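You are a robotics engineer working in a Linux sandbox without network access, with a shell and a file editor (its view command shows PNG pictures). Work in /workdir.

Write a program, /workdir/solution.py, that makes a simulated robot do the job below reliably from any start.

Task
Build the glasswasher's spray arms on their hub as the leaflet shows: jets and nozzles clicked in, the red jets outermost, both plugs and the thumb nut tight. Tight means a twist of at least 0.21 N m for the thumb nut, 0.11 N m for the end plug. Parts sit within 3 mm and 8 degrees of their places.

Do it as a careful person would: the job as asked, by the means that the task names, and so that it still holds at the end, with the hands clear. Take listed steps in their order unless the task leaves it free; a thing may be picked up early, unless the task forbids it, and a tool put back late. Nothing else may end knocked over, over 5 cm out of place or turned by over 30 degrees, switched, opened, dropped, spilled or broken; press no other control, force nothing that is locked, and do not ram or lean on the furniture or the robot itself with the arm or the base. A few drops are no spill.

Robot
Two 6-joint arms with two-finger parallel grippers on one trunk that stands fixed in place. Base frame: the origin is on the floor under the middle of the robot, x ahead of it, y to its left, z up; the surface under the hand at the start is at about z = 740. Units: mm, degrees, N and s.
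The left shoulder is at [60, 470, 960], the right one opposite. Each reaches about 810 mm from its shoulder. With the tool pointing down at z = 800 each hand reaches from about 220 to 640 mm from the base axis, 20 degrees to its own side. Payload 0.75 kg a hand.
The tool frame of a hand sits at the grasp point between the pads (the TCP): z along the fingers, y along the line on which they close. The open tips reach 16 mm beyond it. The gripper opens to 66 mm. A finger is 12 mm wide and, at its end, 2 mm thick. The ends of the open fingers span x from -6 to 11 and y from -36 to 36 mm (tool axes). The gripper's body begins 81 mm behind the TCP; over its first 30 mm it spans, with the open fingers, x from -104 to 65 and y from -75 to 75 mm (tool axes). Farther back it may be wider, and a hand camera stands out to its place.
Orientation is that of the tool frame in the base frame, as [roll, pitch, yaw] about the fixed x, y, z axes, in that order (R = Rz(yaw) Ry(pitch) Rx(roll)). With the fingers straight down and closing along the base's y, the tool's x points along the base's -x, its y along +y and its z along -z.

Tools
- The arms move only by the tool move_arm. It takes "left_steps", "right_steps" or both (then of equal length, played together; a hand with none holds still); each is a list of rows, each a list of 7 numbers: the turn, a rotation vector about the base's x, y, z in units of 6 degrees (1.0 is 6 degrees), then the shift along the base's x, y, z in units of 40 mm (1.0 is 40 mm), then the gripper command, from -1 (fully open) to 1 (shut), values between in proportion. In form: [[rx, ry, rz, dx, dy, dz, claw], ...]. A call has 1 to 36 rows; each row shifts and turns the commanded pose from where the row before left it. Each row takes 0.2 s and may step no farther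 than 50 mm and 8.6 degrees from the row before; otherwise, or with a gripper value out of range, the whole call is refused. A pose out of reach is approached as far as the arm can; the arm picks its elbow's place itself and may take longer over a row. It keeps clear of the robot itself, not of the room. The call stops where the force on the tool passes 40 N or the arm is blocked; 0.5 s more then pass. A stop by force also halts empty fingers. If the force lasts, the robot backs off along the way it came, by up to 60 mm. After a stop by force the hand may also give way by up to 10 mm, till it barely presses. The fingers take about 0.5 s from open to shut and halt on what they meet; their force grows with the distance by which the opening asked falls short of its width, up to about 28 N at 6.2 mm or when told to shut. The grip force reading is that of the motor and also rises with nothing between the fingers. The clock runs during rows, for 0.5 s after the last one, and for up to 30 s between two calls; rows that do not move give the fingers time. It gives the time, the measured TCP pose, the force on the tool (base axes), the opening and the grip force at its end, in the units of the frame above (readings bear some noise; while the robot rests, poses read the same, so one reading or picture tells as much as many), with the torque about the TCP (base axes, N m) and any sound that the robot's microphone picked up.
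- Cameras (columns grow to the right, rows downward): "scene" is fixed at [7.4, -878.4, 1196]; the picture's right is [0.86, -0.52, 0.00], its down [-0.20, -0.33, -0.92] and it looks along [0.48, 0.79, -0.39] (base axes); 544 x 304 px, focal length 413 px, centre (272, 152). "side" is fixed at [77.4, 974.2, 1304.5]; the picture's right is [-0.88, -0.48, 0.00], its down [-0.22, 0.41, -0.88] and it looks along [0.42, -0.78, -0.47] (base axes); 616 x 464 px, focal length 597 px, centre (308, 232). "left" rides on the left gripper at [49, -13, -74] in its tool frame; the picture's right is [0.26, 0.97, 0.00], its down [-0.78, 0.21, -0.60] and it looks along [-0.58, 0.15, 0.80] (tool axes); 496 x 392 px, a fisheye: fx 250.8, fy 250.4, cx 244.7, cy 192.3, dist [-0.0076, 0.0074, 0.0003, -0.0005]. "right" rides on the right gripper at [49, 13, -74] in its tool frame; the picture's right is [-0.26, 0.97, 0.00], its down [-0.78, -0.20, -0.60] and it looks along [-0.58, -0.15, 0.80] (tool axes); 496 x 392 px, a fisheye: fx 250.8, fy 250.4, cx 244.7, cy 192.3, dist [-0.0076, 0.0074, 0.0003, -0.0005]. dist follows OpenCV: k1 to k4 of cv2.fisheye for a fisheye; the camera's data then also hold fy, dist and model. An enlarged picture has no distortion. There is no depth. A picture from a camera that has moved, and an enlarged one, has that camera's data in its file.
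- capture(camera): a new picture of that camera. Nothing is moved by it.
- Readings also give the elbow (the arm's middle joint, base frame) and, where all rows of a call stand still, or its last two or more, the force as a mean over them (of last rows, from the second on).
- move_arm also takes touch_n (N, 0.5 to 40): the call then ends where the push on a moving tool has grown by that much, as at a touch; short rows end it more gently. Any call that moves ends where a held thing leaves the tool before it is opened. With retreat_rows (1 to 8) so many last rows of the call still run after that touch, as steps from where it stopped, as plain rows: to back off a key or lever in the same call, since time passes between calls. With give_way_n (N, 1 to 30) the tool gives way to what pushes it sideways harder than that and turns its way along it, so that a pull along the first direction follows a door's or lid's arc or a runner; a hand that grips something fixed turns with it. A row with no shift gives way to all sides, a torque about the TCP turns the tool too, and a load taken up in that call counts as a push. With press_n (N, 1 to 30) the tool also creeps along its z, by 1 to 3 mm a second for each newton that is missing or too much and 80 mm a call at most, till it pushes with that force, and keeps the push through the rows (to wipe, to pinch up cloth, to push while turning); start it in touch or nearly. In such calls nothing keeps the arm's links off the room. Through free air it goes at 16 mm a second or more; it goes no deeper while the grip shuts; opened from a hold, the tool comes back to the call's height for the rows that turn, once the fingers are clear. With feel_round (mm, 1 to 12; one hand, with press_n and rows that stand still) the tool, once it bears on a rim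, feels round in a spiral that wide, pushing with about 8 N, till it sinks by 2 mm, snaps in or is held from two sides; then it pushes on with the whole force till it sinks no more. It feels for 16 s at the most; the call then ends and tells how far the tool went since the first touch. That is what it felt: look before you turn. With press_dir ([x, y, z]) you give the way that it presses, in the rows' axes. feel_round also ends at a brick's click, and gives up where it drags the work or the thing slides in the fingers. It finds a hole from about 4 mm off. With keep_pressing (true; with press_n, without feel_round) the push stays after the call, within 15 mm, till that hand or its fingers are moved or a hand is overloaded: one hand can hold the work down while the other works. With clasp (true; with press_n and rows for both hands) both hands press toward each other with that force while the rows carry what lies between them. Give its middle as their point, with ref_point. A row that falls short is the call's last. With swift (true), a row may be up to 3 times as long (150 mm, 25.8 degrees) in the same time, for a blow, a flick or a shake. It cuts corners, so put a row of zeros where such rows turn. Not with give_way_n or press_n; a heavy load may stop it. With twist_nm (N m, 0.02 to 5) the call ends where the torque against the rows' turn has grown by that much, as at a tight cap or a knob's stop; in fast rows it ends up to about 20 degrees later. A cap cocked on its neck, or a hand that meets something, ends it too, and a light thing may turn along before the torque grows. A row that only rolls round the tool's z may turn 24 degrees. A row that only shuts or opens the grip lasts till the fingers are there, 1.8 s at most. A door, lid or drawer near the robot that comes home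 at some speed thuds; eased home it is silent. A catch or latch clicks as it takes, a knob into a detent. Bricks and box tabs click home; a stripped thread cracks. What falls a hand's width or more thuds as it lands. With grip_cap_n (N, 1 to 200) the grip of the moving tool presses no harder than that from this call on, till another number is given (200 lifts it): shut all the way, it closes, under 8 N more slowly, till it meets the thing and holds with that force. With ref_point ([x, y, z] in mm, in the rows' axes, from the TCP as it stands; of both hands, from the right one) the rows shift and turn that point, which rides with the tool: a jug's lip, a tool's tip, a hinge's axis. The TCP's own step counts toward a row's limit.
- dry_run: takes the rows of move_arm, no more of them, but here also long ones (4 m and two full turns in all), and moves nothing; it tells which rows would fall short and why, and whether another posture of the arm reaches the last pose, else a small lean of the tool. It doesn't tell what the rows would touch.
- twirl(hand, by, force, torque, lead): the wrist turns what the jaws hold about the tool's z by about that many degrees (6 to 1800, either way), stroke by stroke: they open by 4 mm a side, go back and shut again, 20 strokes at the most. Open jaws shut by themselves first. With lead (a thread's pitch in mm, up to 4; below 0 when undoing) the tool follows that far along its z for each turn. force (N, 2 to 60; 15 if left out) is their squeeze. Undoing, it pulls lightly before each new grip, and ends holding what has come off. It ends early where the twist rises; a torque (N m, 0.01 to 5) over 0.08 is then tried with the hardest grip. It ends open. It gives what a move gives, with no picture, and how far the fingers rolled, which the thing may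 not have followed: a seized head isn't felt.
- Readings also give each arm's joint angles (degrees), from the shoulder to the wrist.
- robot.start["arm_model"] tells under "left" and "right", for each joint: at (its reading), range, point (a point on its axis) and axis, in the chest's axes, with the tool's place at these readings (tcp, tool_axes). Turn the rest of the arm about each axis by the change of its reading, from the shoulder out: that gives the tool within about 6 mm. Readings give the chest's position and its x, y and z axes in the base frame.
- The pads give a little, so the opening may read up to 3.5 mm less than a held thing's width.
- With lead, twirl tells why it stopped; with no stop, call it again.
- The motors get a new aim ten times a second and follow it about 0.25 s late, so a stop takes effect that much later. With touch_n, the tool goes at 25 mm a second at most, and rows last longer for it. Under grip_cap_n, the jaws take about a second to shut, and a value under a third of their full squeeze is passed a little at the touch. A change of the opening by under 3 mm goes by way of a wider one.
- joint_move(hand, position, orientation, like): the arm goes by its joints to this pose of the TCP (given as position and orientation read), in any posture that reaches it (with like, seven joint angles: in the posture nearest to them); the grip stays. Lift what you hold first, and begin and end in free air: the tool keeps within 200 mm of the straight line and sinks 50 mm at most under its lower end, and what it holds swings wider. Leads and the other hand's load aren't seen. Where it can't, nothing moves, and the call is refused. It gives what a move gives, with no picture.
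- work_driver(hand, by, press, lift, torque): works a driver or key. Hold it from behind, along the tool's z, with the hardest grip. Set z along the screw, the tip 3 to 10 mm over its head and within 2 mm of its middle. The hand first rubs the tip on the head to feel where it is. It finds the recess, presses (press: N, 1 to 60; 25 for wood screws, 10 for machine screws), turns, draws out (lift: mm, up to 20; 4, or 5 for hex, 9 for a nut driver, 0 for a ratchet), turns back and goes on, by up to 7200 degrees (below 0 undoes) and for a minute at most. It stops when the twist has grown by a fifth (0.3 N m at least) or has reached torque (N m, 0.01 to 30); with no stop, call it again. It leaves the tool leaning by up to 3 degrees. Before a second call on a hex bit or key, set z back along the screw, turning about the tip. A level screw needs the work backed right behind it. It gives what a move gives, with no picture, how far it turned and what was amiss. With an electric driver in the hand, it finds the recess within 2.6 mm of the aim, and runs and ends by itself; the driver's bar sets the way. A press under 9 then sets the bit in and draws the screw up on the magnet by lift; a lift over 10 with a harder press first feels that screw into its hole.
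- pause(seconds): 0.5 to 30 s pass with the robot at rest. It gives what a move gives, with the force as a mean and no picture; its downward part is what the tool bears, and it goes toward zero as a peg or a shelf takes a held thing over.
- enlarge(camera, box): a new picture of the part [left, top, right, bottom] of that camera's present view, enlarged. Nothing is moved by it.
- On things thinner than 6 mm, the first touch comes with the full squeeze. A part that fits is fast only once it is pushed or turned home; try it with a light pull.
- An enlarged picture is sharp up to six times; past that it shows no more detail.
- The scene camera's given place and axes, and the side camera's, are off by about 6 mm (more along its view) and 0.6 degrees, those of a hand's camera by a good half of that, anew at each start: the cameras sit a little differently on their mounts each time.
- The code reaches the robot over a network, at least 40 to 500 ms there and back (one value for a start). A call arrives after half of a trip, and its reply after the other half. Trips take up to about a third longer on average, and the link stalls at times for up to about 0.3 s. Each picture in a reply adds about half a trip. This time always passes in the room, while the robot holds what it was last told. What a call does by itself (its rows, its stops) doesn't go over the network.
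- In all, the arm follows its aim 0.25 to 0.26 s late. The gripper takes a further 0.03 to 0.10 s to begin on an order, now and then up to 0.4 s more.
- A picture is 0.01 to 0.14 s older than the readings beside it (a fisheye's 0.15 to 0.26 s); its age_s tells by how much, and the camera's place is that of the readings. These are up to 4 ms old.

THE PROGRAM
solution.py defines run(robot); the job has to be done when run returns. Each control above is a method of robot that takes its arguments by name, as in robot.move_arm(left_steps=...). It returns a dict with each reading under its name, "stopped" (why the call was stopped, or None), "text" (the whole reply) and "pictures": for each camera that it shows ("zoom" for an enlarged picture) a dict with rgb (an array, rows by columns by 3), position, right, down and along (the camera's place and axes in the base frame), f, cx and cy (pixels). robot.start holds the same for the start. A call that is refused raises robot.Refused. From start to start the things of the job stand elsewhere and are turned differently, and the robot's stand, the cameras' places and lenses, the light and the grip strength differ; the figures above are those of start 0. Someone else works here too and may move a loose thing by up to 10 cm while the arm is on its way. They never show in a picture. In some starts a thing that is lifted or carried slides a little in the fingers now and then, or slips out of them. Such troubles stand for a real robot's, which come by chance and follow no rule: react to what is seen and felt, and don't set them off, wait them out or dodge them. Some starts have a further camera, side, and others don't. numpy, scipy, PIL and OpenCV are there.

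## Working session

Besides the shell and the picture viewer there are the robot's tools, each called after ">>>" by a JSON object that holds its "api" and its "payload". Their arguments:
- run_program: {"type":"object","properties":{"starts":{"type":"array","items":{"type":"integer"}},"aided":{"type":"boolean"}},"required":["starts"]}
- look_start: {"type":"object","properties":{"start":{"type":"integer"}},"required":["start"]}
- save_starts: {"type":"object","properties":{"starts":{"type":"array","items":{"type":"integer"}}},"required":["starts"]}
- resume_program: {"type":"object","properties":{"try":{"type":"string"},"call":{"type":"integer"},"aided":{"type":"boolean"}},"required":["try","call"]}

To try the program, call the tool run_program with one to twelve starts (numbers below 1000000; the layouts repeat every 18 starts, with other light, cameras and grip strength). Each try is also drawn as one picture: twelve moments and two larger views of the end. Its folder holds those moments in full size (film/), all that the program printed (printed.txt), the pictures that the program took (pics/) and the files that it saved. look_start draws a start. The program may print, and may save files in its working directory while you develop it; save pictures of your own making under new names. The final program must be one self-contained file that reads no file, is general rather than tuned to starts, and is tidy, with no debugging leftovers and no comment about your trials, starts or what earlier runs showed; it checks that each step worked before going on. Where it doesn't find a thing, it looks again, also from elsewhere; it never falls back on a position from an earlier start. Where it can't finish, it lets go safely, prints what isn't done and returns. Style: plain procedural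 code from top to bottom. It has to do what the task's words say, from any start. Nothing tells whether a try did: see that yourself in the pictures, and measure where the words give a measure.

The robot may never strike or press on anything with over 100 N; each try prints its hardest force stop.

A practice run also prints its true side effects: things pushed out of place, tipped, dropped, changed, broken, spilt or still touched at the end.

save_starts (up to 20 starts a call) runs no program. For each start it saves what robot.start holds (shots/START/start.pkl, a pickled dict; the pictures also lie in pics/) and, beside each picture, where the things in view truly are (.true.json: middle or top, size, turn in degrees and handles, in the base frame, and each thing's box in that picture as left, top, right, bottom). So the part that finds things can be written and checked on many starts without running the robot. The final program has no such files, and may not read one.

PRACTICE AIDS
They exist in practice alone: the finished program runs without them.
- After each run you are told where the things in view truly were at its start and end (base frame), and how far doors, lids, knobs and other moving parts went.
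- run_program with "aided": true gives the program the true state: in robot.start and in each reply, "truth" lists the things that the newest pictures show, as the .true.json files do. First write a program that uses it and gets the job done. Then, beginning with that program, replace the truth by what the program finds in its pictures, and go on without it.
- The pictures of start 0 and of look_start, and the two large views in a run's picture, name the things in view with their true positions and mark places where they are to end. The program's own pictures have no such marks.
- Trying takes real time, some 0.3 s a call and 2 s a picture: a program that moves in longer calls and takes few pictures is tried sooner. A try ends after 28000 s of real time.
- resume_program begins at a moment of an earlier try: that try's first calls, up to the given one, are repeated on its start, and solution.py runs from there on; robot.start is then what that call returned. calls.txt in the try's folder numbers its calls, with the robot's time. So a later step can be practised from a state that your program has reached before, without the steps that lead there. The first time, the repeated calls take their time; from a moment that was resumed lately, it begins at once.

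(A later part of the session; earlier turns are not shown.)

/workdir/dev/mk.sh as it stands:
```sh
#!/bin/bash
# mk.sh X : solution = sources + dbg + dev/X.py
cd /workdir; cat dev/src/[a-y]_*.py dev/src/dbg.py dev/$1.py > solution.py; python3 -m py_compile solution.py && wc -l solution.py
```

```bash
cd /workdir && cat dev/src/e_find.py dev/src/f_plan.py dev/src/g_act.py
```

```text
# ---------------------------------------------------------------- finding things from above

CELL, MAP_CORNER, MAP_SIZE = 2.0, np.array([210.0, -900.0]), (320, 900)


def map_points(height):
    cells = grid(np.arange(MAP_SIZE[0]), np.arange(MAP_SIZE[1]))
    return np.c_[MAP_CORNER + CELL * cells, np.full(len(cells), height)].reshape(MAP_SIZE + (3,))


def balance_colours(views):
    """Takes the colour of the steel table in each camera as its grey."""
    points = grid(np.arange(320, 740, 10), np.arange(-450, 450, 10), [TABLE])
    for hand in world.hands:
        seen = [(view, project(view, points)) for view in views if view.hand is hand]
        colours = np.vstack([sample(view.rgb, pixels)[sample(usable(view), pixels) == 255] for view, pixels in seen])
        low, high = np.percentile(colours[:, 1], [45, 70])
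        hand.grey = np.median(colours[(colours[:, 1] >= low) & (colours[:, 1] <= high)], 0).astype(np.float32)


def colour_share(hand, rgb, hue):
    """How much each pixel has of a part's colour, from 0 to 1."""
    tone, depth, light = cv2.split(cv2.cvtColor(rgb.astype(np.float32) / hand.grey, cv2.COLOR_RGB2HSV))
    if hue == "black":
        return np.clip((0.75 - light) / 0.4, 0, 1) * np.clip((0.45 - depth) / 0.15, 0, 1)
    off = np.abs((tone - hue + 180) % 360 - 180) / (1 if hue < 90 else 2.5)
    return np.clip((13 - off) / 6, 0, 1) * np.clip((depth - 0.27) / 0.2, 0, 1) * np.clip((light - 0.1) / 0.15, 0, 1)


def top_view(views, height, hues=()):
    """The mean edges and colours of the views, as they fall on a level plane."""
    points, total = map_points(height)[::4, ::4], np.full(MAP_SIZE, 0.05, np.float32)
    sums = {key: np.zeros(MAP_SIZE, np.complex64 if key == "edges" else np.float32) for key in ("edges",) + tuple(hues)}
    for view in views:
        line = points - view.place
        coarse = np.dstack([project(view, points), (250 / norm(line)) ** 2 * np.abs(unit(line)[..., 2]) ** 2
                            * (line @ view.axes[:, 2] > 0)]).astype(np.float32)
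        fine = cv2.warpAffine(coarse, np.array([[4.0, 0, 0], [0, 4, 0]]), MAP_SIZE[::-1], borderMode=cv2.BORDER_REPLICATE)
        pixels = np.ascontiguousarray(fine[..., :2])
        weight = fine[..., 2] * (cv2.erode(cv2.remap(usable(view), pixels, None, cv2.INTER_NEAREST), np.ones((3, 3))) > 0)
        rgb = cv2.remap(cv2.GaussianBlur(view.rgb, (0, 0), 0.6), pixels, None, cv2.INTER_LINEAR)
        field = edge_field(brightness(rgb), 0.025)
        sums["edges"] += weight * (-field[..., 0] + 1j * field[..., 1])
        for hue in hues:
            sums[hue] += weight * colour_share(view.hand, rgb, hue)
        total += weight
    return {key: value / total for key, value in sums.items()}


def peaks(score, apart, count):
    """Values and cells of the highest peaks that lie so many mm apart."""
    score, found = score.copy(), []
    for _ in range(count):
        row, column = np.unravel_index(score.argmax(), score.shape)
        found.append((float(score[row, column]), (row, column)))
        cv2.circle(score, (int(column), int(row)), int(apart / CELL), -9, -1)
    return found


def match_outline(kind, edges, height, yaws, barred):
    """The score and pose of the best match of a shape whose top edges lie on the plane of the edge map."""
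    solid = SHAPES[kind].solids[0]
    level = 7.5 if kind == "scrap screen" else solid.edges[:, 2].max()
    outline = solid.edges[(np.abs(solid.edges[:, 2] - level) < 0.1) & (solid.edges[:, 0] < 200)]
    spectrum = fft2(cv2.GaussianBlur(edges.real, (0, 0), 0.8) + 1j * cv2.GaussianBlur(edges.imag, (0, 0), 0.8))
    scores = []
    for yaw in yaws:
        cells, tangents = outline[:, :3] @ about(2, yaw).T / CELL, outline[:, 3:] @ about(2, yaw).T
        pattern = np.zeros(MAP_SIZE, np.complex64)
        np.add.at(pattern, tuple(cells[:, :2].round().astype(int).T), -(tangents[:, 0] + 1j * tangents[:, 1]) ** 2)
        scores.append(ifft2(spectrum * fft2(pattern).conj()).real / len(outline))
    (score, cell), = peaks(np.max(scores, 0) - barred, 0, 1)
    yaw = yaws[np.argmax([scored[cell] for scored in scores])]
    return score, new_thing(kind, np.r_[MAP_CORNER + CELL * np.array(cell), height - level], about(2, yaw))


def best_views(views, point, count):
    """The views that show a point free of the fingers and from nearest."""
    around = point + grid([-25, 0, 25], [-25, 0, 25], [0])
    worth = [np.mean(sample(usable(view), project(view, around)) == 255) ** 2 / norm(point - view.place)
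             * (unit(point - view.place) @ view.axes[:, 2] > 0.5) for view in views]
    return [views[i] for i in np.argsort(worth)[::-1][:count]]


def covered(things, margin):
    """The cells of the map that lie within a margin of the things."""
    points, mask = map_points(0), np.zeros(MAP_SIZE, bool)
    for thing in things:
        near = norm(points[..., :2] - thing.place[:2]) < thing.shape.reach + margin + 20
        mask[near] |= plan_distance(thing, points[near]) < margin
    return mask


def find_leaflet(points):
    """The leaning board that holds most of the features behind the parts."""
    points, best = points[(points[:, 0] > 650) & (points[:, 0] < 1000) & (points[:, 2] > TABLE + 15)], (0,)
    for yaw in np.arange(-30, 30, 0.5):
        axes = about(2, yaw) @ about(1, -60)
        counts, limits = np.histogram(points @ axes[:, 2], np.arange(-700, 100, 4))
        best = max(best, (counts.max(), yaw, limits[counts.argmax()] + 2))
    axes = about(2, best[1]) @ about(1, -60)
    across = np.percentile((points @ axes[:, 1])[np.abs(points @ axes[:, 2] - best[2]) < 4], [1, 99]).mean()
    foot = axes @ [0, across, best[2]]
    return new_thing("leaflet", foot + axes[:, 0] * ((TABLE - foot[2]) / axes[2, 0] + 150), axes)


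def find_outline(kind, maps, heights, yaws, barred, views):
    """The best match of a flat-topped thing outside the barred cells, fitted to the views."""
    score, thing = max((match_outline(kind, maps[height]["edges"], height, yaws, barred) for height in heights),
                       key=lambda match: match[0])
    log("outline", kind, score, thing.place)  #DBG
    if kind != "table":
        thing.place[2] = floor_height(thing.place)
        thing = fit(thing, best_views(views, middle_of(thing), 4), [2, 2, 1, 0, 0, 1], tries=150)
    return thing if score > 0.27 else None


def colour_spots(kind, colours, barred, count):
    """Patches of a part's colour and size, as upright parts."""
    shape = SHAPES[kind]
    distance = norm(grid(np.arange(-20, 21), np.arange(-20, 21))).reshape(41, 41) * CELL - shape.spread
    inner, outer = distance < 0, (distance > 5) & (distance < 12)
    score = cv2.filter2D(colours[shape.hue], -1, inner / inner.sum() - outer / outer.sum()) - barred
    spots = peaks(score, 2 * shape.spread - 2, count + 1)
    log("spots", kind, np.array([value for value, _ in spots]) * 10, [MAP_CORNER + CELL * np.array(cell) for _, cell in spots[-2:]])  #DBG
    places = [MAP_CORNER + CELL * np.array(cell) for value, cell in spots[:count] if value > 0.15]
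    return [new_thing(kind, np.r_[place, floor_height(place)]) for place in places]


def top_views(views):
    hues = {shape.hue for shape in SHAPES.values()} - {None}
    return {height: top_view(views, height, hues if height == 757 else ()) for height in (740, 751, 757, 763, 770)}


def find_fixtures(views, maps, landmarks):
    """The table, the trays, the rack, the leaflet and the hub; False if one of them isn't seen."""
    world.trays, square, nowhere = [], np.arange(-15, 15.1, 1), np.zeros(MAP_SIZE, bool)
    world.table = find_outline("table", maps, [740], square / 3, nowhere, views)
    for kind in ("mat tray", "steel tray", "rack"):
        barred = ~covered(world.trays[-1:], 0) if kind == "rack" else nowhere
        world.trays.append(find_outline(kind, maps, [751], square, barred, views))
        if not (world.table and world.trays[-1]):
            return False
    world.hub = find_outline("hub", maps, [751], np.arange(0, 180, 2), covered(world.trays, 40), views)
    world.leaflet = find_leaflet(landmarks)
    world.room = [new_thing("ground", [0, 0, TABLE]), new_thing("crossbar", [60, 0, TABLE]), world.leaflet]
    return world.hub is not None


def find_parts(views, maps, wanted):
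    """The loose parts on the table, as many of each kind as the list names."""
    parts, off_table = [], ~covered([world.table], 12) | (distance_to(world.leaflet, map_points(757)) < 0)
    for kind in ("wash arm", "rinse arm", "scrap screen", "thumb nut", "spacer sleeve", "thrust washer", "red jet",
                 "blue jet", "nozzle", "bearing ring", "end plug"):
        shape, barred = SHAPES[kind], off_table | covered(parts, 5)
        if kind not in wanted:
            continue
        if shape.hue is None:
            heights = {"wash arm": [763, 770], "rinse arm": [757, 763], "scrap screen": [751]}.get(kind, [751, 757, 763])
            yaws = [0] if shape.round else np.arange(0, 180, 1.5)
            parts += filter(None, [find_outline(kind, maps, heights, yaws, barred, views)])
        else:
            unlikely = 0.3 * covered(world.trays[:1] + [world.hub], 3) * (shape.hue == "black")
            parts += colour_spots(kind, maps[757], barred + unlikely, wanted.count(kind))
    return parts


# ---------------------------------------------------------------- keeping clear

BODY_BALLS = np.array([(x, y, -96, 16) for x in (-8, 8) for y in range(-60, 61, 24)]
                      + [(x, y, z, 18) for x, z in ((47, -88), (50, -115)) for y in (-24, 0, 24)]
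                      + [(-88, 0, -114, 24), (-55, 0, -130, 24), (-25, 0, -125, 24), (0, 0, -145, 42), (0, 0, -200, 42)], float)


def hand_balls(opening):
    """Balls (x, y, z, radius in the tool's axes) that fill the gripper."""
    balls, table = [], np.array(FINGER)[::-1]
    for z in (15.6, 10, 2, -9, -24, -42, -62):
        back, front, inner, outer = (np.interp(z, table[:, 0], column) for column in table.T[1:])
        radius = (outer - inner) / 2
        balls += [(x, side * (opening / 2 + inner + radius), z, radius) for side in (-1, 1)
                  for x in np.linspace(back + radius, front - radius, 3)]
    return np.vstack([balls, BODY_BALLS])


def thing_balls(shape):
    """Balls, in its own axes, that cover a thing."""
    points = grid(np.linspace(-1, 1, 2 * int(shape.blocks[:, 0].max() / 20) + 1),
                  np.linspace(-1, 1, 2 * int(shape.blocks[:, 1].max() / 20) + 1))
    radius = min(shape.blocks[:, 1].max(), 15)
    points = points * (shape.blocks[:, :2].max(0) - radius)
    return np.c_[points, np.full((len(points), 2), [min(shape.middle, radius - 2), radius])]


def obstacles(*without):
    return [thing for thing in world.room + world.trays + [world.hub] + world.loose + list(world.fitted.values())
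            if not any(thing is other for other in without)]


def clearance(hand, joints, balls, things, far=40.0):
    """The least gap between the things and the forearm or the tool's balls, at each row of joint angles."""
    places, axes = pose_of(hand, joints)
    elbows, wrists = elbow_and_wrist(hand, joints)
    forearm = wrists[:, None] + np.array([[0.2], [0.4], [0.6]]) * (elbows - wrists)[:, None]
    points = np.hstack([places[:, None] + balls[:, :3] @ inverse(axes), forearm]).reshape(-1, 3)
    radii, gaps = np.tile(np.r_[balls[:, 3], [40] * 3], len(joints)), np.full(len(points), far)
    x, y, bottom = points[:, 0].copy(), points[:, 1].copy(), points[:, 2] - radii - far
    for thing in things:
        span, top = thing.shape.reach + far + radii, thing.place[2] + thing.shape.height
        top = top if thing.axes[2, 2] > 0.999 else top + thing.shape.reach
        near = np.flatnonzero((bottom < top) & (np.abs(x - thing.place[0]) < span) & (np.abs(y - thing.place[1]) < span))
        gaps[near] = np.minimum(gaps[near], distance_to(thing, points[near]) - radii[near])
    return gaps.reshape(len(joints), -1).min(1)


def carried_balls(hand):
    balls = hand_balls(hand.opening if hand.held is None else hand.held.shape.width)
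    if hand.held is None:
        return balls
    own = thing_balls(hand.held.shape)
    return np.vstack([balls, np.c_[hand.hold[0] + own[:, :3] @ hand.hold[1].T, own[:, 3]]])


def route(hand, goal):
    """A short path of joint angles to the goal that rises over, or draws back from, whatever is in the way."""
    start = true_joints(hand)
    length = path_lengths(hand, np.linspace(start, goal, 12))[-1]
    count = int(np.clip(length / 18, 3, 70))
    nodes = grid(np.arange(count), np.arange(20), np.arange(3))
    joints = (start + nodes[:, :1] / (count - 1) * (goal - start) + nodes[:, 1:2] * [0, -1.8, 0, 0, 1.8, 0]
              + nodes[:, 2:] * [0, -7.0, 14, 0, -7, 0])
    joints[:, 4] = np.clip(joints[:, 4], min(start[4], goal[4], 16), max(start[4], goal[4], 116))
    gaps = clearance(hand, joints, carried_balls(hand), obstacles(hand.held))
    toll = 1 + ((40 - gaps) / 13) ** 4 + 1e4 * (joint_margin(hand, joints) < -4)
    a, b = cKDTree(nodes).query_pairs(1.8, output_type="ndarray").T
    lengths = norm((nodes[a] - nodes[b]) * [length / count + 1, 15, 45]) * (toll[a] + toll[b])
    before = dijkstra(coo_matrix((lengths, (a, b)), shape=(len(nodes),) * 2), False, 0, True)[1]
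    chain = [(count - 1) * 60]
    while chain[-1]:
        chain.append(before[chain[-1]])
    path = joints[chain[::-1]]
    padded = np.vstack([2 * path[0] - path[:0:-1], path, 2 * path[-1] - path[-2::-1]])
    if gaps[chain].min() < 8: log("route tight", gaps[chain[::-1]])  #DBG
    return gaussian_filter1d(padded, 1.0, axis=0)[len(path):2 * len(path) - 1]


# ---------------------------------------------------------------- choosing grips

LEANS = np.arange(-172.5, 181, 7.5)
GRIP_DEPTH, HOVER = 4.5, 42.0


def grip_pose(thing, azimuth, lean, roll=0.0):
    """The tool's pose on a thing, leaning from its axis; the tips stay just above the foot of its grip band."""
    low, high = thing.shape.band
    low += max(1.5, high - low - 14)
    cosine, sine = np.cos(np.radians(lean)), np.abs(np.sin(np.radians(lean)))
    height = np.where(cosine > 0, low + GRIP_DEPTH * cosine + 5 * sine,
                      np.minimum(low + 5, thing.shape.height - 2 + GRIP_DEPTH * cosine - 5 * sine))
    axes = thing.axes @ tool_axes(azimuth, lean, roll)
    return thing.place + height[..., None] * thing.axes[:, 2] - axes @ (FINGERTIP - [0, 0, GRIP_DEPTH]), axes


def grip_costs(hand, thing, options, things, gap, rise=15.0):
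    """What each grip (lean, azimuth, roll) on a thing costs: awkward postures and narrow room cost more."""
    places, axes = grip_pose(thing, options[:, 1], options[:, 0], options[:, 2])
    joints, tilt = joints_of(hand, places, axes), tilt_of(-axes[..., 2])
    margin = np.minimum(joint_margin(hand, joints), joint_margin(hand, joints_of(hand, places + rise * UP, axes)))
    good = (margin > 2) & (tilt < 63)
    costs = np.full(len(options), np.inf)
    if good.any():
        balls = hand_balls(min(66, thing.shape.width + 2 * gap))
        balls[:, 3] += np.interp(balls[:, 2], [-90, 0, 10], [4, -1, -2.5])
        room = clearance(hand, joints[good], balls, things, 15)
        costs[good] = 8 * np.exp(-room) + 0.5 * np.exp(-room / 6)
    return (costs + ((options[:, 0] - 10) / 90) ** 2 + (tilt / 45) ** 4 + (options[:, 2] / 12) ** 2 + 0.5 * (axes[:, 2, 0] > 0.1)
            + 3 * np.exp(-np.maximum(margin, 0) / 5) + (joints[:, 3] / 200) ** 2 + (joints[:, 5] / 200) ** 2)


def grip_options(hand, thing, things, gap, may_roll=False):
    """For each lean, the cost, azimuth and roll of the hand's best grip on a thing in this pose."""
    options = grid(LEANS, np.arange(0, 360, 12 if thing.shape.round else 180),
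                   np.arange(-24, 25, 6) if may_roll and not thing.shape.round else [0])
    costs = grip_costs(hand, thing, options, things, gap).reshape(len(LEANS), -1)
    return np.c_[costs.min(1), options.reshape(len(LEANS), -1, 3)[np.arange(len(LEANS)), costs.argmin(1), 1:]]


# ---------------------------------------------------------------- moving the hands

def park_joints(hand):
    return joints_of(hand, np.array([340, hand.side * 560, 980]), tool_axes(hand.side * 10, -10))


def lead(hand, joints):
    """Takes the hand through free air; False if the move was stopped."""
    reply = follow([(hand, route(hand, joints))], rest=1)
    if reply["stopped"]: log("travel stopped:", reply["stopped"])  #DBG
    return not reply["stopped"]


def park(hand):
    if np.abs(true_joints(hand) - park_joints(hand)).max() > 8:
        lead(hand, park_joints(hand))


def travel(hand, place, axes):
    """Takes the hand to a pose with the other hand out of its way."""
    park(next(other for other in world.hands if other is not hand))
    return lead(hand, joints_of(hand, place, axes))


def glide(hand, place, axes, speed=12.0, **options):
    """A short straight move."""
    here, held = true_pose(hand)
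    share = np.linspace(0, 1, int(norm(place - here) / 15) + 2)[1:, None]
    waypoints = joints_of(hand, here + share * (place - here), turn(share * turn_of(axes @ held.T)) @ held)
    reply = follow([(hand, waypoints)], speed, **options)
    log("   glide", (true_pose(hand)[0] - place), turn_of(true_pose(hand)[1] @ axes.T), "F", np.array(reading(hand, "force")))  #DBG
    return reply


def settle(hand, place, axes, tolerance=0.8, tries=4):
    """Glides to a pose and corrects what the joints' friction leaves over; False if the move was stopped."""
    for _ in range(tries):
        if glide(hand, place, axes)["stopped"]:
            return False
        miss = true_pose(hand)[0] - place
        if norm(miss * [1, 1, 0.5]) < tolerance:
            break
    return True


def set_jaws(hand, opening, rows=3, **options):
    hand.opening = float(np.clip(opening, 0, 66))
    return play([(hand, np.tile(hand.command, (rows, 1)))], **options)


def look(hand, point, size):
    """An enlarged picture of about so many mm round a point."""
    place, axes = camera_pose(hand, *true_pose(hand))
    half = np.clip(hand.lens.focal[0] * size / norm(point - place) / 2, 42, 150)
    middle = np.clip(to_pixels(hand.lens, (point - place) @ axes), half, hand.lens.size - half)
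    return take_view(hand, np.r_[middle - half, middle + half].round())


def move_to(thing, result):
    thing.place, thing.axes = result.place, result.axes


def held_pose(hand):
    place, axes = true_pose(hand)
    return place + axes @ hand.hold[0], axes @ hand.hold[1]


def note_hold(hand, thing):
    place, axes = true_pose(hand)
    hand.hold = (axes.T @ (thing.place - place), axes.T @ thing.axes)


def tool_for(hand, place, axes):
    """The tool's pose that brings the held thing to this pose."""
    tool = axes @ hand.hold[1].T
    return place - tool @ hand.hold[0], tool
```

```bash
cd /workdir && cat dev/src/h_moves.py dev/src/i_hub.py dev/src/dbg.py dev/x1.py dev/x2.py dev/x3.py dev/t_plan.py dev/ld.py dev/s.py
```

```text
# ---------------------------------------------------------------- planning a part's way

def free_spots(part, avoid):
    """Poses on the table or the mat, clear of everything, in which the part could wait."""
    others = [thing for thing in [world.hub] + world.loose if thing is not part]
    places = grid(np.arange(280, 660, 10), np.arange(-700, 701, 10), [TABLE])
    places[:, 2] = floor_height(places)
    room = np.min([plan_distance(thing, places) for thing in others + avoid]
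                  + [np.abs(plan_distance(tray, places)) - 5 for tray in world.trays]
                  + [-plan_distance(world.table, places) - 10, distance_to(world.leaflet, places)], 0)
    room[places[:, 2] > TABLE + 10] = 0
    return places, room


def waiting_poses(part, avoid, hand_over):
    """A few good poses to put the part down in: upright, and lying if it has to be turned over."""
    places, room = free_spots(part, avoid)
    reaches = [norm((places - hand.shoulder)[:, :2]) for hand in world.hands]
    reach = np.max(reaches, 0) if hand_over else np.min(reaches, 0)
    cost = np.maximum(reach - 560, 0) / 40 + norm(places - part.place) / (1500 if hand_over else 300)
    poses = []
    for yaw in [0] if part.shape.round else range(0, 180, 15):
        spare = room - part.shape.spread
        if not part.shape.round:
            line = np.linspace(-1, 1, 25)[:, None] * (part.shape.spread - 10) * heading(yaw)
            cells = cKDTree(places[:, :2]).query((places[:, None] + line)[..., :2], distance_upper_bound=8)[1]
            spare = np.r_[room, 0][cells].min(1) - part.shape.width / 2
        total = np.where(spare > 5, cost + 5 * np.exp(-spare / 10), np.inf)
        for _ in range(3 if part.shape.round else 1):
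            if np.isfinite(total.min()):
                poses.append((total.min(), posed(part, places[total.argmin()], about(2, yaw))))
                total[norm(places - places[total.argmin()]) < 70] = np.inf
    poses = sorted(poses, key=lambda pose: pose[0])[:6]
    if part.axes[2, 2] < -0.3:
        sides = [about(2, yaw) @ about(1, 90) for yaw in range(0, 360, 45)]
        poses += [(toll, posed(part, pose.place + part.shape.spread * UP - part.shape.middle * axes[:, 2], axes))
                  for toll, pose in poses[:3] for axes in sides]
    return poses


def plan_way(part, seat, avoid):
    """The first leg of the cheapest way to the seat, or just out of the way if there is no seat.

    A leg keeps one grip; between two legs the part waits on the table.
    """
    things = obstacles(part)

    def grips(pose, gap, may_roll):
        return np.array([grip_options(hand, pose, things, gap, may_roll=may_roll) for hand in world.hands])

    def leg(first, second, goal, more):
        costs = first[..., 0] + second[..., 0]
        hand, lean = np.unravel_index(costs.argmin(), costs.shape)
        return Record(cost=costs.min() + more, hand=world.hands[hand], lean=LEANS[lean], goal=goal,
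                      take=first[hand, lean, 1:], give=second[hand, lean, 1])

    start = grips(part, 4, True)
    end = grips(seat, 3, False) if seat else None
    legs = [leg(start, end, seat, 0)] if seat else []
    if not legs or legs[0].cost > 5:
        poses = waiting_poses(part, avoid, True) + waiting_poses(part, avoid, False)
        stops = [(toll, pose, grips(pose, 4, False)) for toll, pose in poses]
        onward = np.array([leg(there, end, seat, 3).cost if seat else 0 for _, _, there in stops])
        if seat:
            between = np.array([[leg(a, b, None, 3 + toll).cost for toll, _, b in stops] for _, _, a in stops])
            onward = np.minimum(onward, (between + onward).min(-1, initial=np.inf))
        legs += [leg(start, there, pose, rest + toll / 2) for (toll, pose, there), rest in zip(stops, onward)]
    return min(legs, key=lambda option: option.cost, default=Record(cost=np.inf))


# ---------------------------------------------------------------- a site for the hub

def keep_out(site):
    """The areas that have to be free for sliding the hub to a site and for building on it there."""
    way = np.linspace(world.hub.place, site, int(norm(site - world.hub.place) / 25) + 2)
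    return ([new_thing("round the plate", place, world.hub.axes) for place in way]
            + [new_thing(kind, site, world.hub.axes) for kind in ("under the wash arm", "under the rinse arm")])


def in_the_way(areas):
    def intrudes(part):
        balls = thing_balls(part.shape)
        return any((plan_distance(area, part.place + balls[:, :3] @ part.axes.T) < balls[:, 3]).any() for area in areas)

    return [part for part in world.loose if intrudes(part)]


def site_costs(sites):
    """How awkward it is to build at each site; the plugs and the nut need a hand straight above them."""
    def reach(offsets):
        points = sites[:, None] + np.array(offsets) @ world.hub.axes.T
        return np.min([norm((points - hand.shoulder)[..., :2]) for hand in world.hands], 0).max(1)

    rim = sites[:, None] + edge_of(rectangle(200, 140), 0, 20)[:, :3] @ world.hub.axes.T
    shift = norm(sites - world.hub.place)
    free = ((np.min([plan_distance(tray, rim).min(1) for tray in world.trays], 0) > 18)
            & (plan_distance(world.table, rim).max(1) < -12)
            & (sites[:, 0] - np.abs(world.hub.axes[0, :2] * [162, 129]).max() > 235))
    screws, nozzles = np.maximum(reach([(162, 0, 0), (-162, 0, 0)]), reach([(0, 0, 0)]) + 8), reach([(0, 115, 0), (0, -115, 0)])
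    return (np.where(free | (shift < 1), 0, np.inf) + (np.maximum(screws - 540, 0) / 22) ** 2
            + (np.maximum(nozzles - 620, 0) / 35) ** 2 + shift / 400 + 1.5 * (shift > 1))


def choose_site():
    sites = np.vstack([world.hub.place, grid(np.arange(320, 600, 10), np.arange(-450, 451, 10), [world.hub.place[2]])])
    costs, best = site_costs(sites), (np.inf, world.hub.place)
    big = [(step, part, np.array([grip_options(hand, part, obstacles(part), 4, True)[:, 0] for hand in world.hands]))
           for step in (0, WASH_ARM, RINSE_ARM) for part in world.loose if part.kind == STEPS[step][0]]
    for _ in range(25):
        index = costs.argmin()
        if costs[index] >= best[0]:
            break
        site, hub = sites[index], posed(world.hub, sites[index], world.hub.axes)
        cost = costs[index] + sum(0.6 if part.shape.round else 2 for part in in_the_way(keep_out(site)))
        for step, part, take in big:
            give = np.array([grip_options(hand, seat_of(step, hub), world.room + [hub], 3)[:, 0] for hand in world.hands])
            cost += min((take + give).min() - take.min(), give.min() + 4) / 1.5
        best = min(best, (cost, site), key=lambda option: option[0])
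        costs[(norm(sites - site) < 28) & (np.arange(len(sites)) > 0)], costs[index] = np.inf, np.inf
    log("site", best, site_costs(best[1][None]))  #DBG
    return best[1]


def plan_slide(site):
    """The hand, its grip on the boss, and the place on the way to the site up to which that grip serves."""
    options, best = grid(LEANS[np.abs(LEANS) < 60], np.arange(0, 360, 12), [0]), Record(cost=np.inf)
    for hand in world.hands:
        worst = np.zeros(len(options))
        for share in np.linspace(0, 1, 7):
            place = world.hub.place + share * (site - world.hub.place)
            things = obstacles(world.hub) + [posed(world.hub, place, world.hub.axes)]
            worst = np.maximum(worst, grip_costs(hand, new_thing("boss", place), options, things, 7, 30))
            if share and worst.min() + 12 * (1 - share) < best.cost:
                best = Record(cost=worst.min() + 12 * (1 - share), hand=hand, grip=options[worst.argmin()], goal=place)
    return best


import pickle, time, traceback, os
np.set_printoptions(precision=1, suppress=True, linewidth=200)
DBG = Record(views=[], file=None, truth={}, on=True, t0=time.time())
def log(*a):
    if not DBG.on: return
    if DBG.file is None: DBG.file = open('log.txt', 'w')
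    a = [round(float(x), 2) if isinstance(x, (float, np.floating)) else x for x in a]
    print('%6.1f' % world.reading.get('time', 0), *a, file=DBG.file, flush=True)
def plain(x):
    return x
def debug_view(view, reply):
    view.number = len(DBG.views)
    d = {k: v for k, v in vars(view).items() if k not in ('hand', 'rgb')}
    d.update(hand=view.hand.name, png=cv2.imencode('.png', view.rgb)[1].tobytes(), truth=reply.get('truth'), time=world.reading['time'], held=getattr(view.hand.held, 'kind', None))
    DBG.views.append(d)
def debug_save():
    hands = [{k: v for k, v in vars(h).items() if k in ('name', 'side', 'shoulder', 'offset', 'given_mount', 'mount', 'lens')} for h in world.hands]
    pickle.dump(dict(views=DBG.views, hands=hands, extra=getattr(DBG, 'extra', None)), open('log.pkl', 'wb'))
def guarded(fn, robot):
    try: fn(robot)
    except Exception:
        log(traceback.format_exc()); print(traceback.format_exc()[-400:])
    finally:
        log('cpu', time.process_time(), 'wall', time.time() - DBG.t0); debug_save()


TRUE_NAME={'hub':'spray arm hub','blue jet':'wash jet','red jet':'drive jet','nozzle':'rinse nozzle'}
def gauge(things,T):
    "rigid 2D map from truth to my frame, and the residuals"
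    A=[];B=[];N=[]
    for t in T:
        c=[p for p in things if TRUE_NAME.get(p.kind,p.kind)==t['name']]
        if not c: N.append(t['name']+' MISSING'); continue
        mid=lambda p:p.place+p.shape.height/2*p.axes[:,2]
        p=min(c,key=lambda p:norm(mid(p)-t['centre']))
        if norm(mid(p)-t['centre'])>30: N.append(t['name']+' WRONG'); continue
        A.append(t['centre']);B.append(mid(p))
    A=np.array(A,float);B=np.array(B); a=A.mean(0);b=B.mean(0); z=((B-b)[:,0]+1j*(B-b)[:,1])@((A-a)[:,0]-1j*(A-a)[:,1]); R=about(2,np.degrees(np.angle(z)))
    return R,b-R@a,B-b-(A-a)@R.T,N
def start_no(): return int(os.getcwd().split('_start')[-1].split('/')[0].split('_')[0])
def cached_survey(s):
    set_calibration(np.load(f'/workdir/runs/sv{s}/cal.npy'),[])
    L=pickle.load(open(f'/workdir/runs/sv{s}/things.pkl','rb')); T=[new_thing(*a) for a in L]
    world.trays,world.room,world.table,world.hub,world.loose=T[:3],T[3:6],T[6],T[7],T[8:]; world.leaflet=T[5]; world.fitted={}
    for h,g in zip(world.hands,np.load(f'/workdir/runs/sv{s}/grey.npy')): h.grey=g
DBG.calls=0
def debug_fit(f,views,others):
    for v in views:
        if getattr(v,'number',None) is not None and v.number<len(DBG.views): DBG.views[v.number].setdefault('drawn',[]).append(visible_edges(f,v,list(others))[1].astype(np.float32))
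def debug_call(name,args,reply):
    DBG.calls+=1
    if reply.get('truth'): DBG.truth=reply['truth']
    odd={k:v for k,v in reply.items() if not k.startswith(('left','right','chest')) and k not in('stopped','text','time','pictures','truth')}
    if reply['stopped'] or odd: log('      ',name,reply['stopped'] or '',odd or '')
def checkpoint(tag):
    log('CHECKPOINT',tag,'call',DBG.calls)
    d={k:v for k,v in vars(world).items() if k not in('robot',)}; d['reading']={k:v for k,v in world.reading.items() if k!='pictures'}
    pickle.dump((d,DBG.calls),open(f'cp_{tag}.pkl','wb'))
def restore(robot):
    "dev/resume.txt names a checkpoint"
    if robot.start['time']<.01: return False
    d,DBG.calls=pickle.load(open('/workdir/runs/'+open('/workdir/dev/resume.txt').read().strip(),'rb')); vars(world).update(d); world.robot=robot
    for t in world.loose+list(world.fitted.values())+[world.hub]: t.shape=SHAPES[t.kind]
    return True
SURVEY = [(330, 520, 990, 5, -20), (440, 570, 970, 25, -20), (530, 480, 970, -10, -20), (560, 330, 970, -50, -5),
          (330, 330, 1000, -20, -15), (320, 150, 1000, -35, 0), (470, 170, 980, -55, 12), (540, 230, 960, -30, 42),
          (560, 230, 960, -135, -8), (400, 260, 980, 50, 8), (480, 400, 970, 130, -10)]
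def main(robot):
    set_up(robot)
    for hand in world.hands: anchor(hand)
    for i in range(len(SURVEY)):
        moves=[]
        for hand in world.hands:
            x,y,z,yaw,lean=SURVEY[(i+(5 if hand.side<0 else 0))%len(SURVEY)]
            moves.append((hand,[joints_of(hand,np.array([x,hand.side*y,z]),tool_axes(hand.side*yaw,lean))]))
        r=follow(moves,rest=2)
        for hand,(q,) in moves:
            take_view(hand); log(hand.name,true_pose(hand)[0]-pose_of(hand,q)[0],(true_joints(hand)-q)*10,r['stopped'])
def run(robot): guarded(main,robot)
BOSS=Record(band=(15,30),width=36,round=True,height=54)
def see_hub(hand,spread=(4,4,2,0,0,3)):
    v=look(hand,world.hub.place+20*UP,260); f=fit(world.hub,[v],spread); log('hub',f.place,bearing(f.axes[:,0]),f.support,f.place-world.hub.place); move_to(world.hub,f)
def main(robot):
    set_up(robot); s=start_no(); cached_survey(s)
    for hand in world.hands: anchor(hand)
    goal,steer={6:((420,150),-30),12:((400,190),0),14:((440,-110),30),1:((430,40),0),17:((430,-150),-25),13:((420,170),30)}[s]
    boss=Record(shape=BOSS,place=world.hub.place,axes=np.eye(3)); hand=min(world.hands,key=lambda h:norm(h.shoulder-boss.place))
    C=grip_options(hand,boss,obstacles(),7); i=C[:,0].argmin(); log(hand.name,LEANS[i],C[i]); 
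    p,R=grip_pose(boss,C[i,1],LEANS[i]); hand.opening=66
    travel(hand,p-70*R[:,2],R); see_hub(hand); boss.place=world.hub.place; p,R=grip_pose(boss,C[i,1],LEANS[i])
    hand.opening=52; settle(hand,p,R,1.5); r=set_jaws(hand,0,4); log(r['text']); log(list(r)); take_view(hand)
    c0=true_pose(hand); b0=c0[1].T@(boss.place-c0[0]); d=np.r_[goal,boss.place[2]]-boss.place
    cp,cR=pose_of(hand,hand.command+hand.offset); cb=cp+cR@b0
    n=int(norm(d)/8)+1
    for part in np.array_split(np.arange(1,n+4)/n,4):
        Q=[]
        for t in part:
            Rt=about(2,steer*t)@cR; Q.append(joints_of(hand,cb+d*t-Rt@b0,Rt)-hand.offset)
        r=play([(hand,np.array(Q))]); tp=true_pose(hand)
        log('t',t,'boss',tp[0]+tp[1]@b0-boss.place,'cmd',d*t,'turn',turn_of(tp[1]@c0[1].T),'F',np.array(reading(hand,'force')),reading(hand,'moment'),reading(hand,'opening'),r['stopped'])
        if r['stopped']: break
    take_view(hand)
    q=joints_of(hand,*read_pose(hand)); play([(hand,np.linspace(hand.command,q-sag_and_friction(q)[0],4)[1:])]); tp=true_pose(hand); log('unloaded',tp[0]+tp[1]@b0-boss.place,reading(hand,'force'))
    set_jaws(hand,60); y0=bearing(world.hub.axes[:,0]); world.hub.place=np.r_[(tp[0]+tp[1]@b0)[:2],boss.place[2]]
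    glide(hand,tp[0]-70*tp[1][:,2]+15*UP,tp[1],25)
    see_hub(hand,(5,5,2,0,0,15)); see_hub(hand); log('turned',bearing(world.hub.axes[:,0])-y0)
def run(robot): guarded(main,robot)
def measure(hand,part):
    v=look(hand,middle_of(part),min(5*part.shape.spread,300))
    f=fit(part,[v],[3,3,2,4,4,0] if part.shape.round else [3,3,2,1,.5,1],others=[])
    log('measure',part.kind,'v',v.number,f.place,f.place-part.place,f.axes[:,2]*57,f.support); move_to(part,f)
def pick(part,leg):
    hand=leg.hand; hand.opening=min(66,part.shape.width+30)
    p,R=grip_pose(part,leg.take[0],leg.lean,leg.take[1]); travel(hand,p-HOVER*R[:,2],R); measure(hand,part)
    p,R=grip_pose(part,leg.take[0],leg.lean,leg.take[1]); hand.opening=part.shape.width+9
    settle(hand,p,R,1.2); set_jaws(hand,0,3); log('grip',reading(hand,'opening'),reading(hand,'gripper_force'))
    p0,R0=grip_pose(part,leg.take[0],leg.lean); hand.hold=(R0.T@(part.place-p0)-(R.T@(true_pose(hand)[0]-p))*[1,0,1],R0.T@part.axes); hand.held=part
    glide(hand,p+20*UP,R,20)
def see_held(hand,v=None):
    part=hand.held; part.place,part.axes=held_pose(hand); v=v or look(hand,middle_of(part),min(4*part.shape.spread,200))
    R=true_pose(hand)[1]; f=fit(part,[v],[2,.4,2,1,5,1],R); log('held',part.kind,'v',v.number,R.T@(f.place-part.place),R.T@turn_of(f.axes@part.axes.T),f.support); move_to(part,f); note_hold(hand,part)
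def aligned(hand,goal):
    "goal axes nearest to the held thing's"
    A=held_pose(hand)[1]
    if goal.shape.round: return turn(np.degrees(np.arccos(min(1,A[:,2]@goal.axes[:,2])))*unit(np.cross(A[:,2],goal.axes[:,2])))@A
    return goal.axes@about(2,0 if goal.axes[:,0]@A[:,0]>0 else 180)
def leave(hand,rise=0):
    part=hand.held; part.place,part.axes=held_pose(hand); set_jaws(hand,part.shape.width+8,3); hand.held=None
    p,R=true_pose(hand); glide(hand,p-HOVER*R[:,2]+rise*UP,R,20,rest=1); measure(hand,part)
def put_down(leg):
    hand,goal=leg.hand,leg.goal; p,R=grip_pose(goal,leg.give,leg.lean); travel(hand,p+25*UP,R); see_held(hand)
    p,R=tool_for(hand,goal.place,aligned(hand,goal)); glide(hand,p+6*UP,R); glide(hand,p-2*UP,R,5); leave(hand)
def fit_on(leg,step):
    hand,seat=leg.hand,leg.goal; part=hand.held; car=carrier_of(step)
    depth=part.shape.stem or 152-(seat.place[2]-world.hub.place[2])
    p,R=grip_pose(seat,leg.give,leg.lean); travel(hand,p+(depth+15)*UP,R); see_held(hand)
    oth=[part]+[t for t in world.fitted.values() if t is not car]
    vs=[look(hand,seat.place+depth*UP,130)]+([look(hand,car.place+10*UP,330)] if car is world.hub else [])
    f=fit(car,vs,[2,2,2,.3,.3,1] if car is world.hub else [2,2,2,.7,.7,1],others=oth); log('carrier',car.kind,'v',vs[0].number,f.place,f.place-car.place,turn_of(f.axes@car.axes.T),f.support); move_to(car,f)
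    seat=seat_of(step); p,R=tool_for(hand,seat.place,aligned(hand,seat)); up=seat.axes[:,2]
    settle(hand,p+(depth+3)*up,R,.7)
    if depth>28: settle(hand,p+(depth-18)*up,R,.9)
    checkpoint(f'in{step}')
    world.cur=(p,R,up,depth); insert(hand,step)
def rel(hand,step):
    seat=seat_of(step); return seat.axes.T@(held_pose(hand)[0]-seat.place)
def insert(hand,step):
    p,R,up,depth=world.cur; part=hand.held
    glide(hand,p,R,8 if depth<28 else 14); log('  at',rel(hand,step))
    if part.shape.stem or part.kind=='thumb nut':
        for n in (3,8) if part.kind in('end plug','thumb nut') else (4,8,12,18):
            r=set_jaws(hand,0,8,press_n=n,press_dir=(-up).tolist()); log('  press',n,rel(hand,step),reading(hand,'force')); hand.command=hand.command
            if 'click' in r['text']: break
        see_held(hand); log('  at',rel(hand,step))
    leave(hand); seat=seat_of(step); log('RESULT',step,part.kind,seat.axes.T@(part.place-seat.place)); world.loose=[t for t in world.loose if t is not part]; world.fitted[step]=part
    anchor(hand)
def do_step(step):
    for _ in range(4):
        seat=seat_of(step); t0=time.process_time()
        leg,part=min(((plan_way(p,seat,[seat_of(2),seat_of(12)]),p) for p in world.loose if p.kind==seat.kind),key=lambda a:a[0].cost)
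        log('STEP',step,part.kind,part.place,leg.hand.name,'lean',leg.lean,'cost',leg.cost,leg.take,leg.give,leg.goal.place,leg.goal is seat,'cpu',time.process_time()-t0)
        if not np.isfinite(leg.cost): return
        pick(part,leg)
        if leg.goal is seat: return fit_on(leg,step)
        put_down(leg)
def main(robot):
    set_up(robot); s=start_no(); cached_survey(s)
    for hand in world.hands: anchor(hand)
    for step in (0,1,2,5,7,3): do_step(step); checkpoint(step)
def run(robot): guarded(main,robot)
exec(open('dev/ld.py').read())
L=log
for s in map(int,sys.argv[1].split(',')):
    load(f'sv{s}'); cached_survey(s); t0=time.time(); log=lambda *a:0; site=choose_site(); o=f'{s} {world.hub.place[:2].round()} {bearing(world.hub.axes[:,0]):.0f} -> {site[:2].round()} c{site_costs(site[None])[0]:.1f} '; av=keep_out(site)
    for part in in_the_way(av):
        leg=plan_way(part,None,av); o+=f'{part.kind[:4]}:{leg.cost:.0f} '
        if np.isfinite(leg.cost): move_to(part,leg.goal)
    while norm(site-world.hub.place)>5:
        b=plan_slide(site); o+=f'| slide {b.cost:.1f} '
        if not np.isfinite(b.cost): break
        o+=f'{b.hand.name[0]} {b.grip[0]} '; world.hub.place=b.goal
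    world.hub.place=site; av=keep_out(site); o+='\n    '
    for step in range(len(STEPS)):
      for k in range(3):
        seat=seat_of(step)
        leg,part=min(((plan_way(p,seat,av),p) for p in world.loose if p.kind==seat.kind),key=lambda a:a[0].cost)
        o+=f"{leg.hand.name[0]}{leg.lean:.0f}:{leg.cost:.0f}"
        if leg.goal is seat or not np.isfinite(leg.cost): break
        move_to(part,leg.goal); o+='>'
      o+=' '; world.loose=[t for t in world.loose if t is not part]; world.fitted[step]=seat
    print(o,'t%.0f'%(time.time()-t0),flush=True)
# offline loader: exec sources, load a run
import sys,glob,os
sys.path.insert(0,'/workdir/dev'); from v import montage,write
for _f in sorted(glob.glob('/workdir/dev/src/[a-z]_*.py')): exec(compile(open(_f).read(),_f,'exec'))
exec(open('/workdir/dev/src/dbg.py').read())
def log(*a): print(*[round(float(x),2) if isinstance(x,(float,np.floating)) else x for x in a])
def load(run):
    D=pickle.load(open(f'/workdir/runs/{run}/log.pkl','rb'))
    world.hands=[Record(**h,opening=66.,held=None) for h in D['hands']]; world.reading={}
    V=[]
    for d in D['views']:
        v=Record(**d); v.hand=[h for h in world.hands if h.name==d['hand']][0]; v.rgb=cv2.imdecode(np.frombuffer(v.png,np.uint8),1); V.append(v)
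    DBG.extra=D.get('extra')
    return V
def show(V,cols=4,name='o',scale=1):
    M=montage([getattr(v,'im',v.rgb) for v in V],cols,names=[v.number for v in V])
    write(f'/workdir/dev/{name}.png',cv2.resize(M,None,fx=scale,fy=scale,interpolation=cv2.INTER_AREA))
def draw(view,things,others=(),col=(255,0,255),scale=1):
    im=getattr(view,'im',view.rgb).copy()
    for t in things:
        p,u,n=visible_edges(t,view,list(others))
        for a in u: cv2.circle(im,tuple(np.round(a*16).astype(int)),14,col,-1,cv2.LINE_AA,4)
    view.im=im
def old(run,cal):
    "pictures of the early experiments as views"
    load(cal); set_calibration(np.load(f'/workdir/runs/{cal}/cal.npy'),[]); V=[]
    for i,e in enumerate(pickle.load(open(f'/workdir/runs/{run}/log.pkl','rb'))['log']):
        p=e['pic']; h=min(world.hands,key=lambda h:norm(p['position']-e['read'][h.name+'_position']))
        axes=camera_axes(p)@h.given_mount[1].T
        v=Record(hand=h,rgb=p['rgb'],lens=lens_of(p),opening=e['read'][h.name+'_opening'],joints=joints_of(h,p['position']-axes@h.given_mount[0],axes),number=i,name=e['name'],truth=e['truth'],pic=p,read=e['read'])
        locate_view(v); V.append(v)
    return V
def survey_of(s):
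    V=load(f'sv{s}'); set_calibration(np.load(f'/workdir/runs/sv{s}/cal.npy'),V); return V
def shape_fit(make,x0,views,sd,reaches=(14,10,7,5,4,3,2.5,2),others=lambda x:[]):
    "make(x)->list of things; GN on all parameters with nearest-sample correspondences"
    from scipy.spatial import cKDTree
    x=np.array(x0,float); sd=np.array(sd,float)
    for v in views: prepare(v)
    for reach in reaches:
        T=make(x); TT=[make(x+0.05*e) for e in np.eye(len(x))]; A=[];G=[];S=[]
        for v in views:
            for k,t in enumerate(T):
                p,u,n=visible_edges(t,v,[o for o in T if o is not t])
                if len(p)<5: continue
                g,s=nearest_edges(v,u,n,reach,usable(v)); J=[]
                for T2 in TT:
                    t2=T2[k]; e=np.vstack([outline_seen_from(so,(v.place-t2.place)@t2.axes) for so in t2.shape.solids]); P=t2.place+e[:,:3]@t2.axes.T
                    d,i=cKDTree(P).query(p); tang=e[i,3:]@t2.axes.T; q=P[i]+tang*((p-P[i])*tang).sum(1)[:,None]
                    J.append(((project(v,q)-u)*n).sum(1)/0.05*(d<.3))
                A.append(np.array(J).T);G.append(g);S.append(s)
        A=np.vstack(A);G=np.concatenate(G);S=np.concatenate(S); st=np.zeros(len(x))
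        for _ in range(6):
            w=S/(1+((G-A@st)/(0.4*reach))**2)**2; N=A.T@(w[:,None]*A)+np.diag(sd**-2.); st=np.linalg.solve(N,A.T@(w*G)-(x-x0)/sd**2)
        x=x+st
    return x,np.sqrt(np.diag(np.linalg.inv(N)))
def body(solids,place,axes=np.eye(3),reach=250,middle=10): return Record(shape=Record(solids=solids,reach=reach,middle=middle),place=np.array(place,float),axes=axes)
def truths(V):
    T=[]
    for v in V:
        for t in v.truth or []:
            if not any(t['name']==u['name'] and norm(np.subtract(t['centre'],u['centre']))<12 for u in T): T.append(t)
    return T
# s.py RUN i,j,k [cols] [scale]: show logged views
exec(open('/workdir/dev/ld.py').read())
V=load(sys.argv[1]); I=range(len(V)) if sys.argv[2]=='all' else eval('['+sys.argv[2]+']')
W=[V[i] for i in I]
for v in W:
    if getattr(v,'drawn',None):
        im=v.rgb.copy()
        for k,u in enumerate(v.drawn[-2:]):
            for a in u: cv2.circle(im,tuple(np.round(a*16).astype(int)),14,[(255,0,255),(0,255,0)][k],-1,cv2.LINE_AA,4)
        v.im=im
show(W,int(sys.argv[3]) if len(sys.argv)>3 else 4,scale=float(sys.argv[4]) if len(sys.argv)>4 else .7)
```

View /workdir/start0/pics/000_side.png

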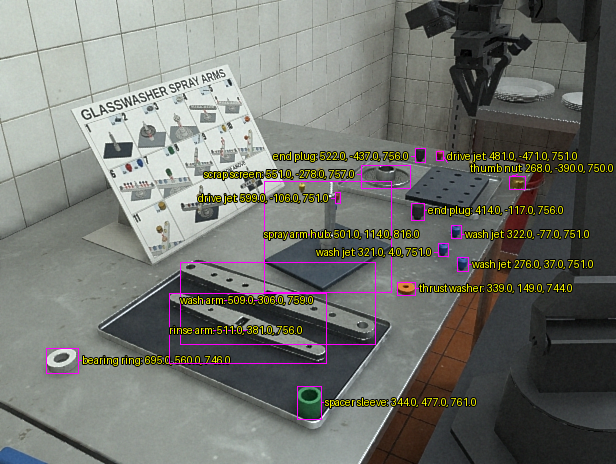

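```bash
cd /workdir && python3 dev/t_plan.py 12,16,3,15 && dev/mk.sh x3
```

```text
12 [500. 145.] 89 -> [410.  70.] c1.8 red :1 red :1 blue:1 blue:1 | slide 2.1 l 45.0 
    r30:1 l22:4 l8:0 r0:0 r8:4>l15:0 r15:1 l15:1 l15:1 l0:1 r15:1 l38:3 l8:0 l8:4 l22:1 r15:1 l38:2 r45:5 l15:1 r38:3  t2
16 [ 475. -293.] 62 -> [ 440. -320.] c1.6 wash:1 red :1 nozz:1 | slide 2.1 r 45.0 
    r30:2 r22:4 r15:0 r0:0 r0:0 r15:1 r15:1 r15:1 r15:1 r15:1 r15:1 l0:4>r15:0 l22:13>r30:4 r15:1 r15:1 r22:1 r8:2 l22:5>r8:1 r15:0  t3
3 [451.  24.] 96 -> [370.  70.] c1.7 | slide 2.1 l 45.0 
    r30:1 l22:2 l8:0 r0:0 l38:4 r15:1 r38:4 r15:1 r30:2 r15:1 r30:3 l15:0 l0:1 r30:1 r15:1 r38:2 r15:1 l15:2 l45:4  t1
15 [451. -50.] 18 -> [390.  90.] c6.1 wash:2 spac:1 bear:2 | slide 2.0 r 45.0 
    r30:2 l22:1 l0:0 r8:0 r22:5>l15:0 r15:1 r8:4>l15:1 r22:1 r38:3 r15:1 r38:5 l8:0 l15:1 r15:1 r38:2 r15:1 r45:4 l0:1 r45:5  t2
1413 solution.py
```

>>> {"api": "run_program", "payload": {"starts": [3,12], "aided": true}}

```text
start 3: the program ran to its end; ended at 197 s after 142 calls; force stops 0; side effects: none; picture: runs/017_start3/film.png
truly, at the start (base frame, mm): spray arm hub middle [457.0, 28.0, 816.0], turned -83.0 degrees; scrap screen middle [555.0, -320.0, 757.0], turned -90.0 degrees; bearing ring middle [526.0, 448.0, 754.0], turned 5.0 degrees; wash arm middle [490.0, 315.0, 759.0], turned 0.0 degrees; spacer sleeve middle [565.0, 181.0, 753.0], turned -173.0 degrees; rinse arm middle [479.0, 596.0, 748.0], turned 90.0 degrees; thrust washer middle [634.0, 374.0, 752.0], turned -97.0 degrees; thumb nut middle [635.0, 63.0, 750.0], turned -61.0 degrees; wash jet middle [532.0, -417.0, 749.0], turned 133.0 degrees; wash jet middle [671.0, -273.0, 751.0], turned 140.0 degrees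; wash jet middle [523.0, -129.0, 751.0], turned -150.0 degrees; wash jet middle [281.0, -341.0, 751.0], turned 102.0 degrees; drive jet middle [438.0, -439.0, 751.0], turned 24.0 degrees; drive jet middle [421.0, -132.0, 751.0], turned 73.0 degrees; end plug middle [294.0, -101.0, 756.0], turned 71.0 degrees; end plug middle [312.0, -186.0, 760.0], turned -100.0 degrees
truly, at the end (base frame, mm): spray arm hub middle [457.0, 28.0, 816.0], turned -83.0 degrees; scrap screen middle [457.0, 28.0, 766.0], turned 12.0 degrees; bearing ring middle [457.0, 28.0, 801.0], turned -88.0 degrees; wash arm middle [457.0, 28.0, 818.0], turned -83.0 degrees; spacer sleeve middle [565.0, 181.0, 753.0], turned -173.0 degrees; rinse arm middle [479.0, 596.0, 748.0], turned 90.0 degrees; thrust washer middle [634.0, 374.0, 752.0], turned -96.0 degrees; thumb nut middle [635.0, 63.0, 750.0], turned -61.0 degrees; wash jet middle [532.0, -417.0, 749.0], turned 133.0 degrees; wash jet middle [451.0, 75.0, 831.0], turned 155.0 degrees; wash jet middle [523.0, -129.0, 751.0], turned -150.0 degrees; wash jet middle [281.0, -341.0, 751.0], turned 102.0 degrees; drive jet middle [438.0, -439.0, 751.0], turned 24.0 degrees; drive jet middle [443.0, 139.0, 831.0], turned 147.0 degrees; end plug middle [436.0, 188.0, 839.0], turned 133.0 degrees; end plug middle [312.0, -186.0, 760.0], turned -100.0 degrees

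start 12: the program ran to its end; ended at 170 s after 118 calls; force stops 1, the hardest at 45 N; side effects: none; picture: runs/017_start12/film.png
truly, at the start (base frame, mm): spray arm hub middle [495.0, 150.0, 816.0], turned -90.0 degrees; scrap screen middle [555.0, -220.0, 757.0], turned -90.0 degrees; bearing ring middle [671.0, 549.0, 754.0], turned -163.0 degrees; wash arm middle [498.0, 399.0, 759.0], turned -6.0 degrees; spacer sleeve middle [456.0, 293.0, 753.0], turned 136.0 degrees; rinse arm middle [505.0, 474.0, 756.0], turned -96.0 degrees; thrust washer middle [502.0, 682.0, 744.0], turned -59.0 degrees; thumb nut middle [660.0, -119.0, 750.0], turned -28.0 degrees; wash jet middle [313.0, -176.0, 755.0], turned -15.0 degrees; wash jet middle [540.0, -13.0, 751.0], turned 132.0 degrees; wash jet middle [287.0, 50.0, 751.0], turned 149.0 degrees; wash jet middle [393.0, 45.0, 751.0], turned 126.0 degrees; drive jet middle [348.0, 74.0, 751.0], turned -33.0 degrees; drive jet middle [333.0, 22.0, 751.0], turned -48.0 degrees; end plug middle [578.0, -344.0, 752.0], turned -8.0 degrees; end plug middle [440.0, -361.0, 756.0], turned -136.0 degrees
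truly, at the end (base frame, mm): spray arm hub middle [495.0, 150.0, 816.0], turned -90.0 degrees; scrap screen middle [555.0, -220.0, 757.0], turned -90.0 degrees; bearing ring middle [495.0, 150.0, 801.0], turned 165.0 degrees; wash arm middle [503.0, 377.0, 759.0], turned -4.0 degrees; spacer sleeve middle [456.0, 293.0, 753.0], turned 136.0 degrees; rinse arm middle [499.0, 452.0, 756.0], turned -93.0 degrees; thrust washer middle [502.0, 682.0, 744.0], turned -59.0 degrees; thumb nut middle [660.0, -119.0, 750.0], turned -28.0 degrees; wash jet middle [313.0, -176.0, 755.0], turned -15.0 degrees; wash jet middle [540.0, -13.0, 751.0], turned 132.0 degrees; wash jet middle [287.0, 50.0, 751.0], turned 149.0 degrees; wash jet middle [511.0, 66.0, 762.0], turned -150.0 degrees; drive jet middle [348.0, 74.0, 751.0], turned -33.0 degrees; drive jet middle [498.0, 15.0, 751.0], turned -33.0 degrees; end plug middle [580.0, -332.0, 752.0], turned 0.0 degrees; end plug middle [440.0, -361.0, 756.0], turned -136.0 degrees
```

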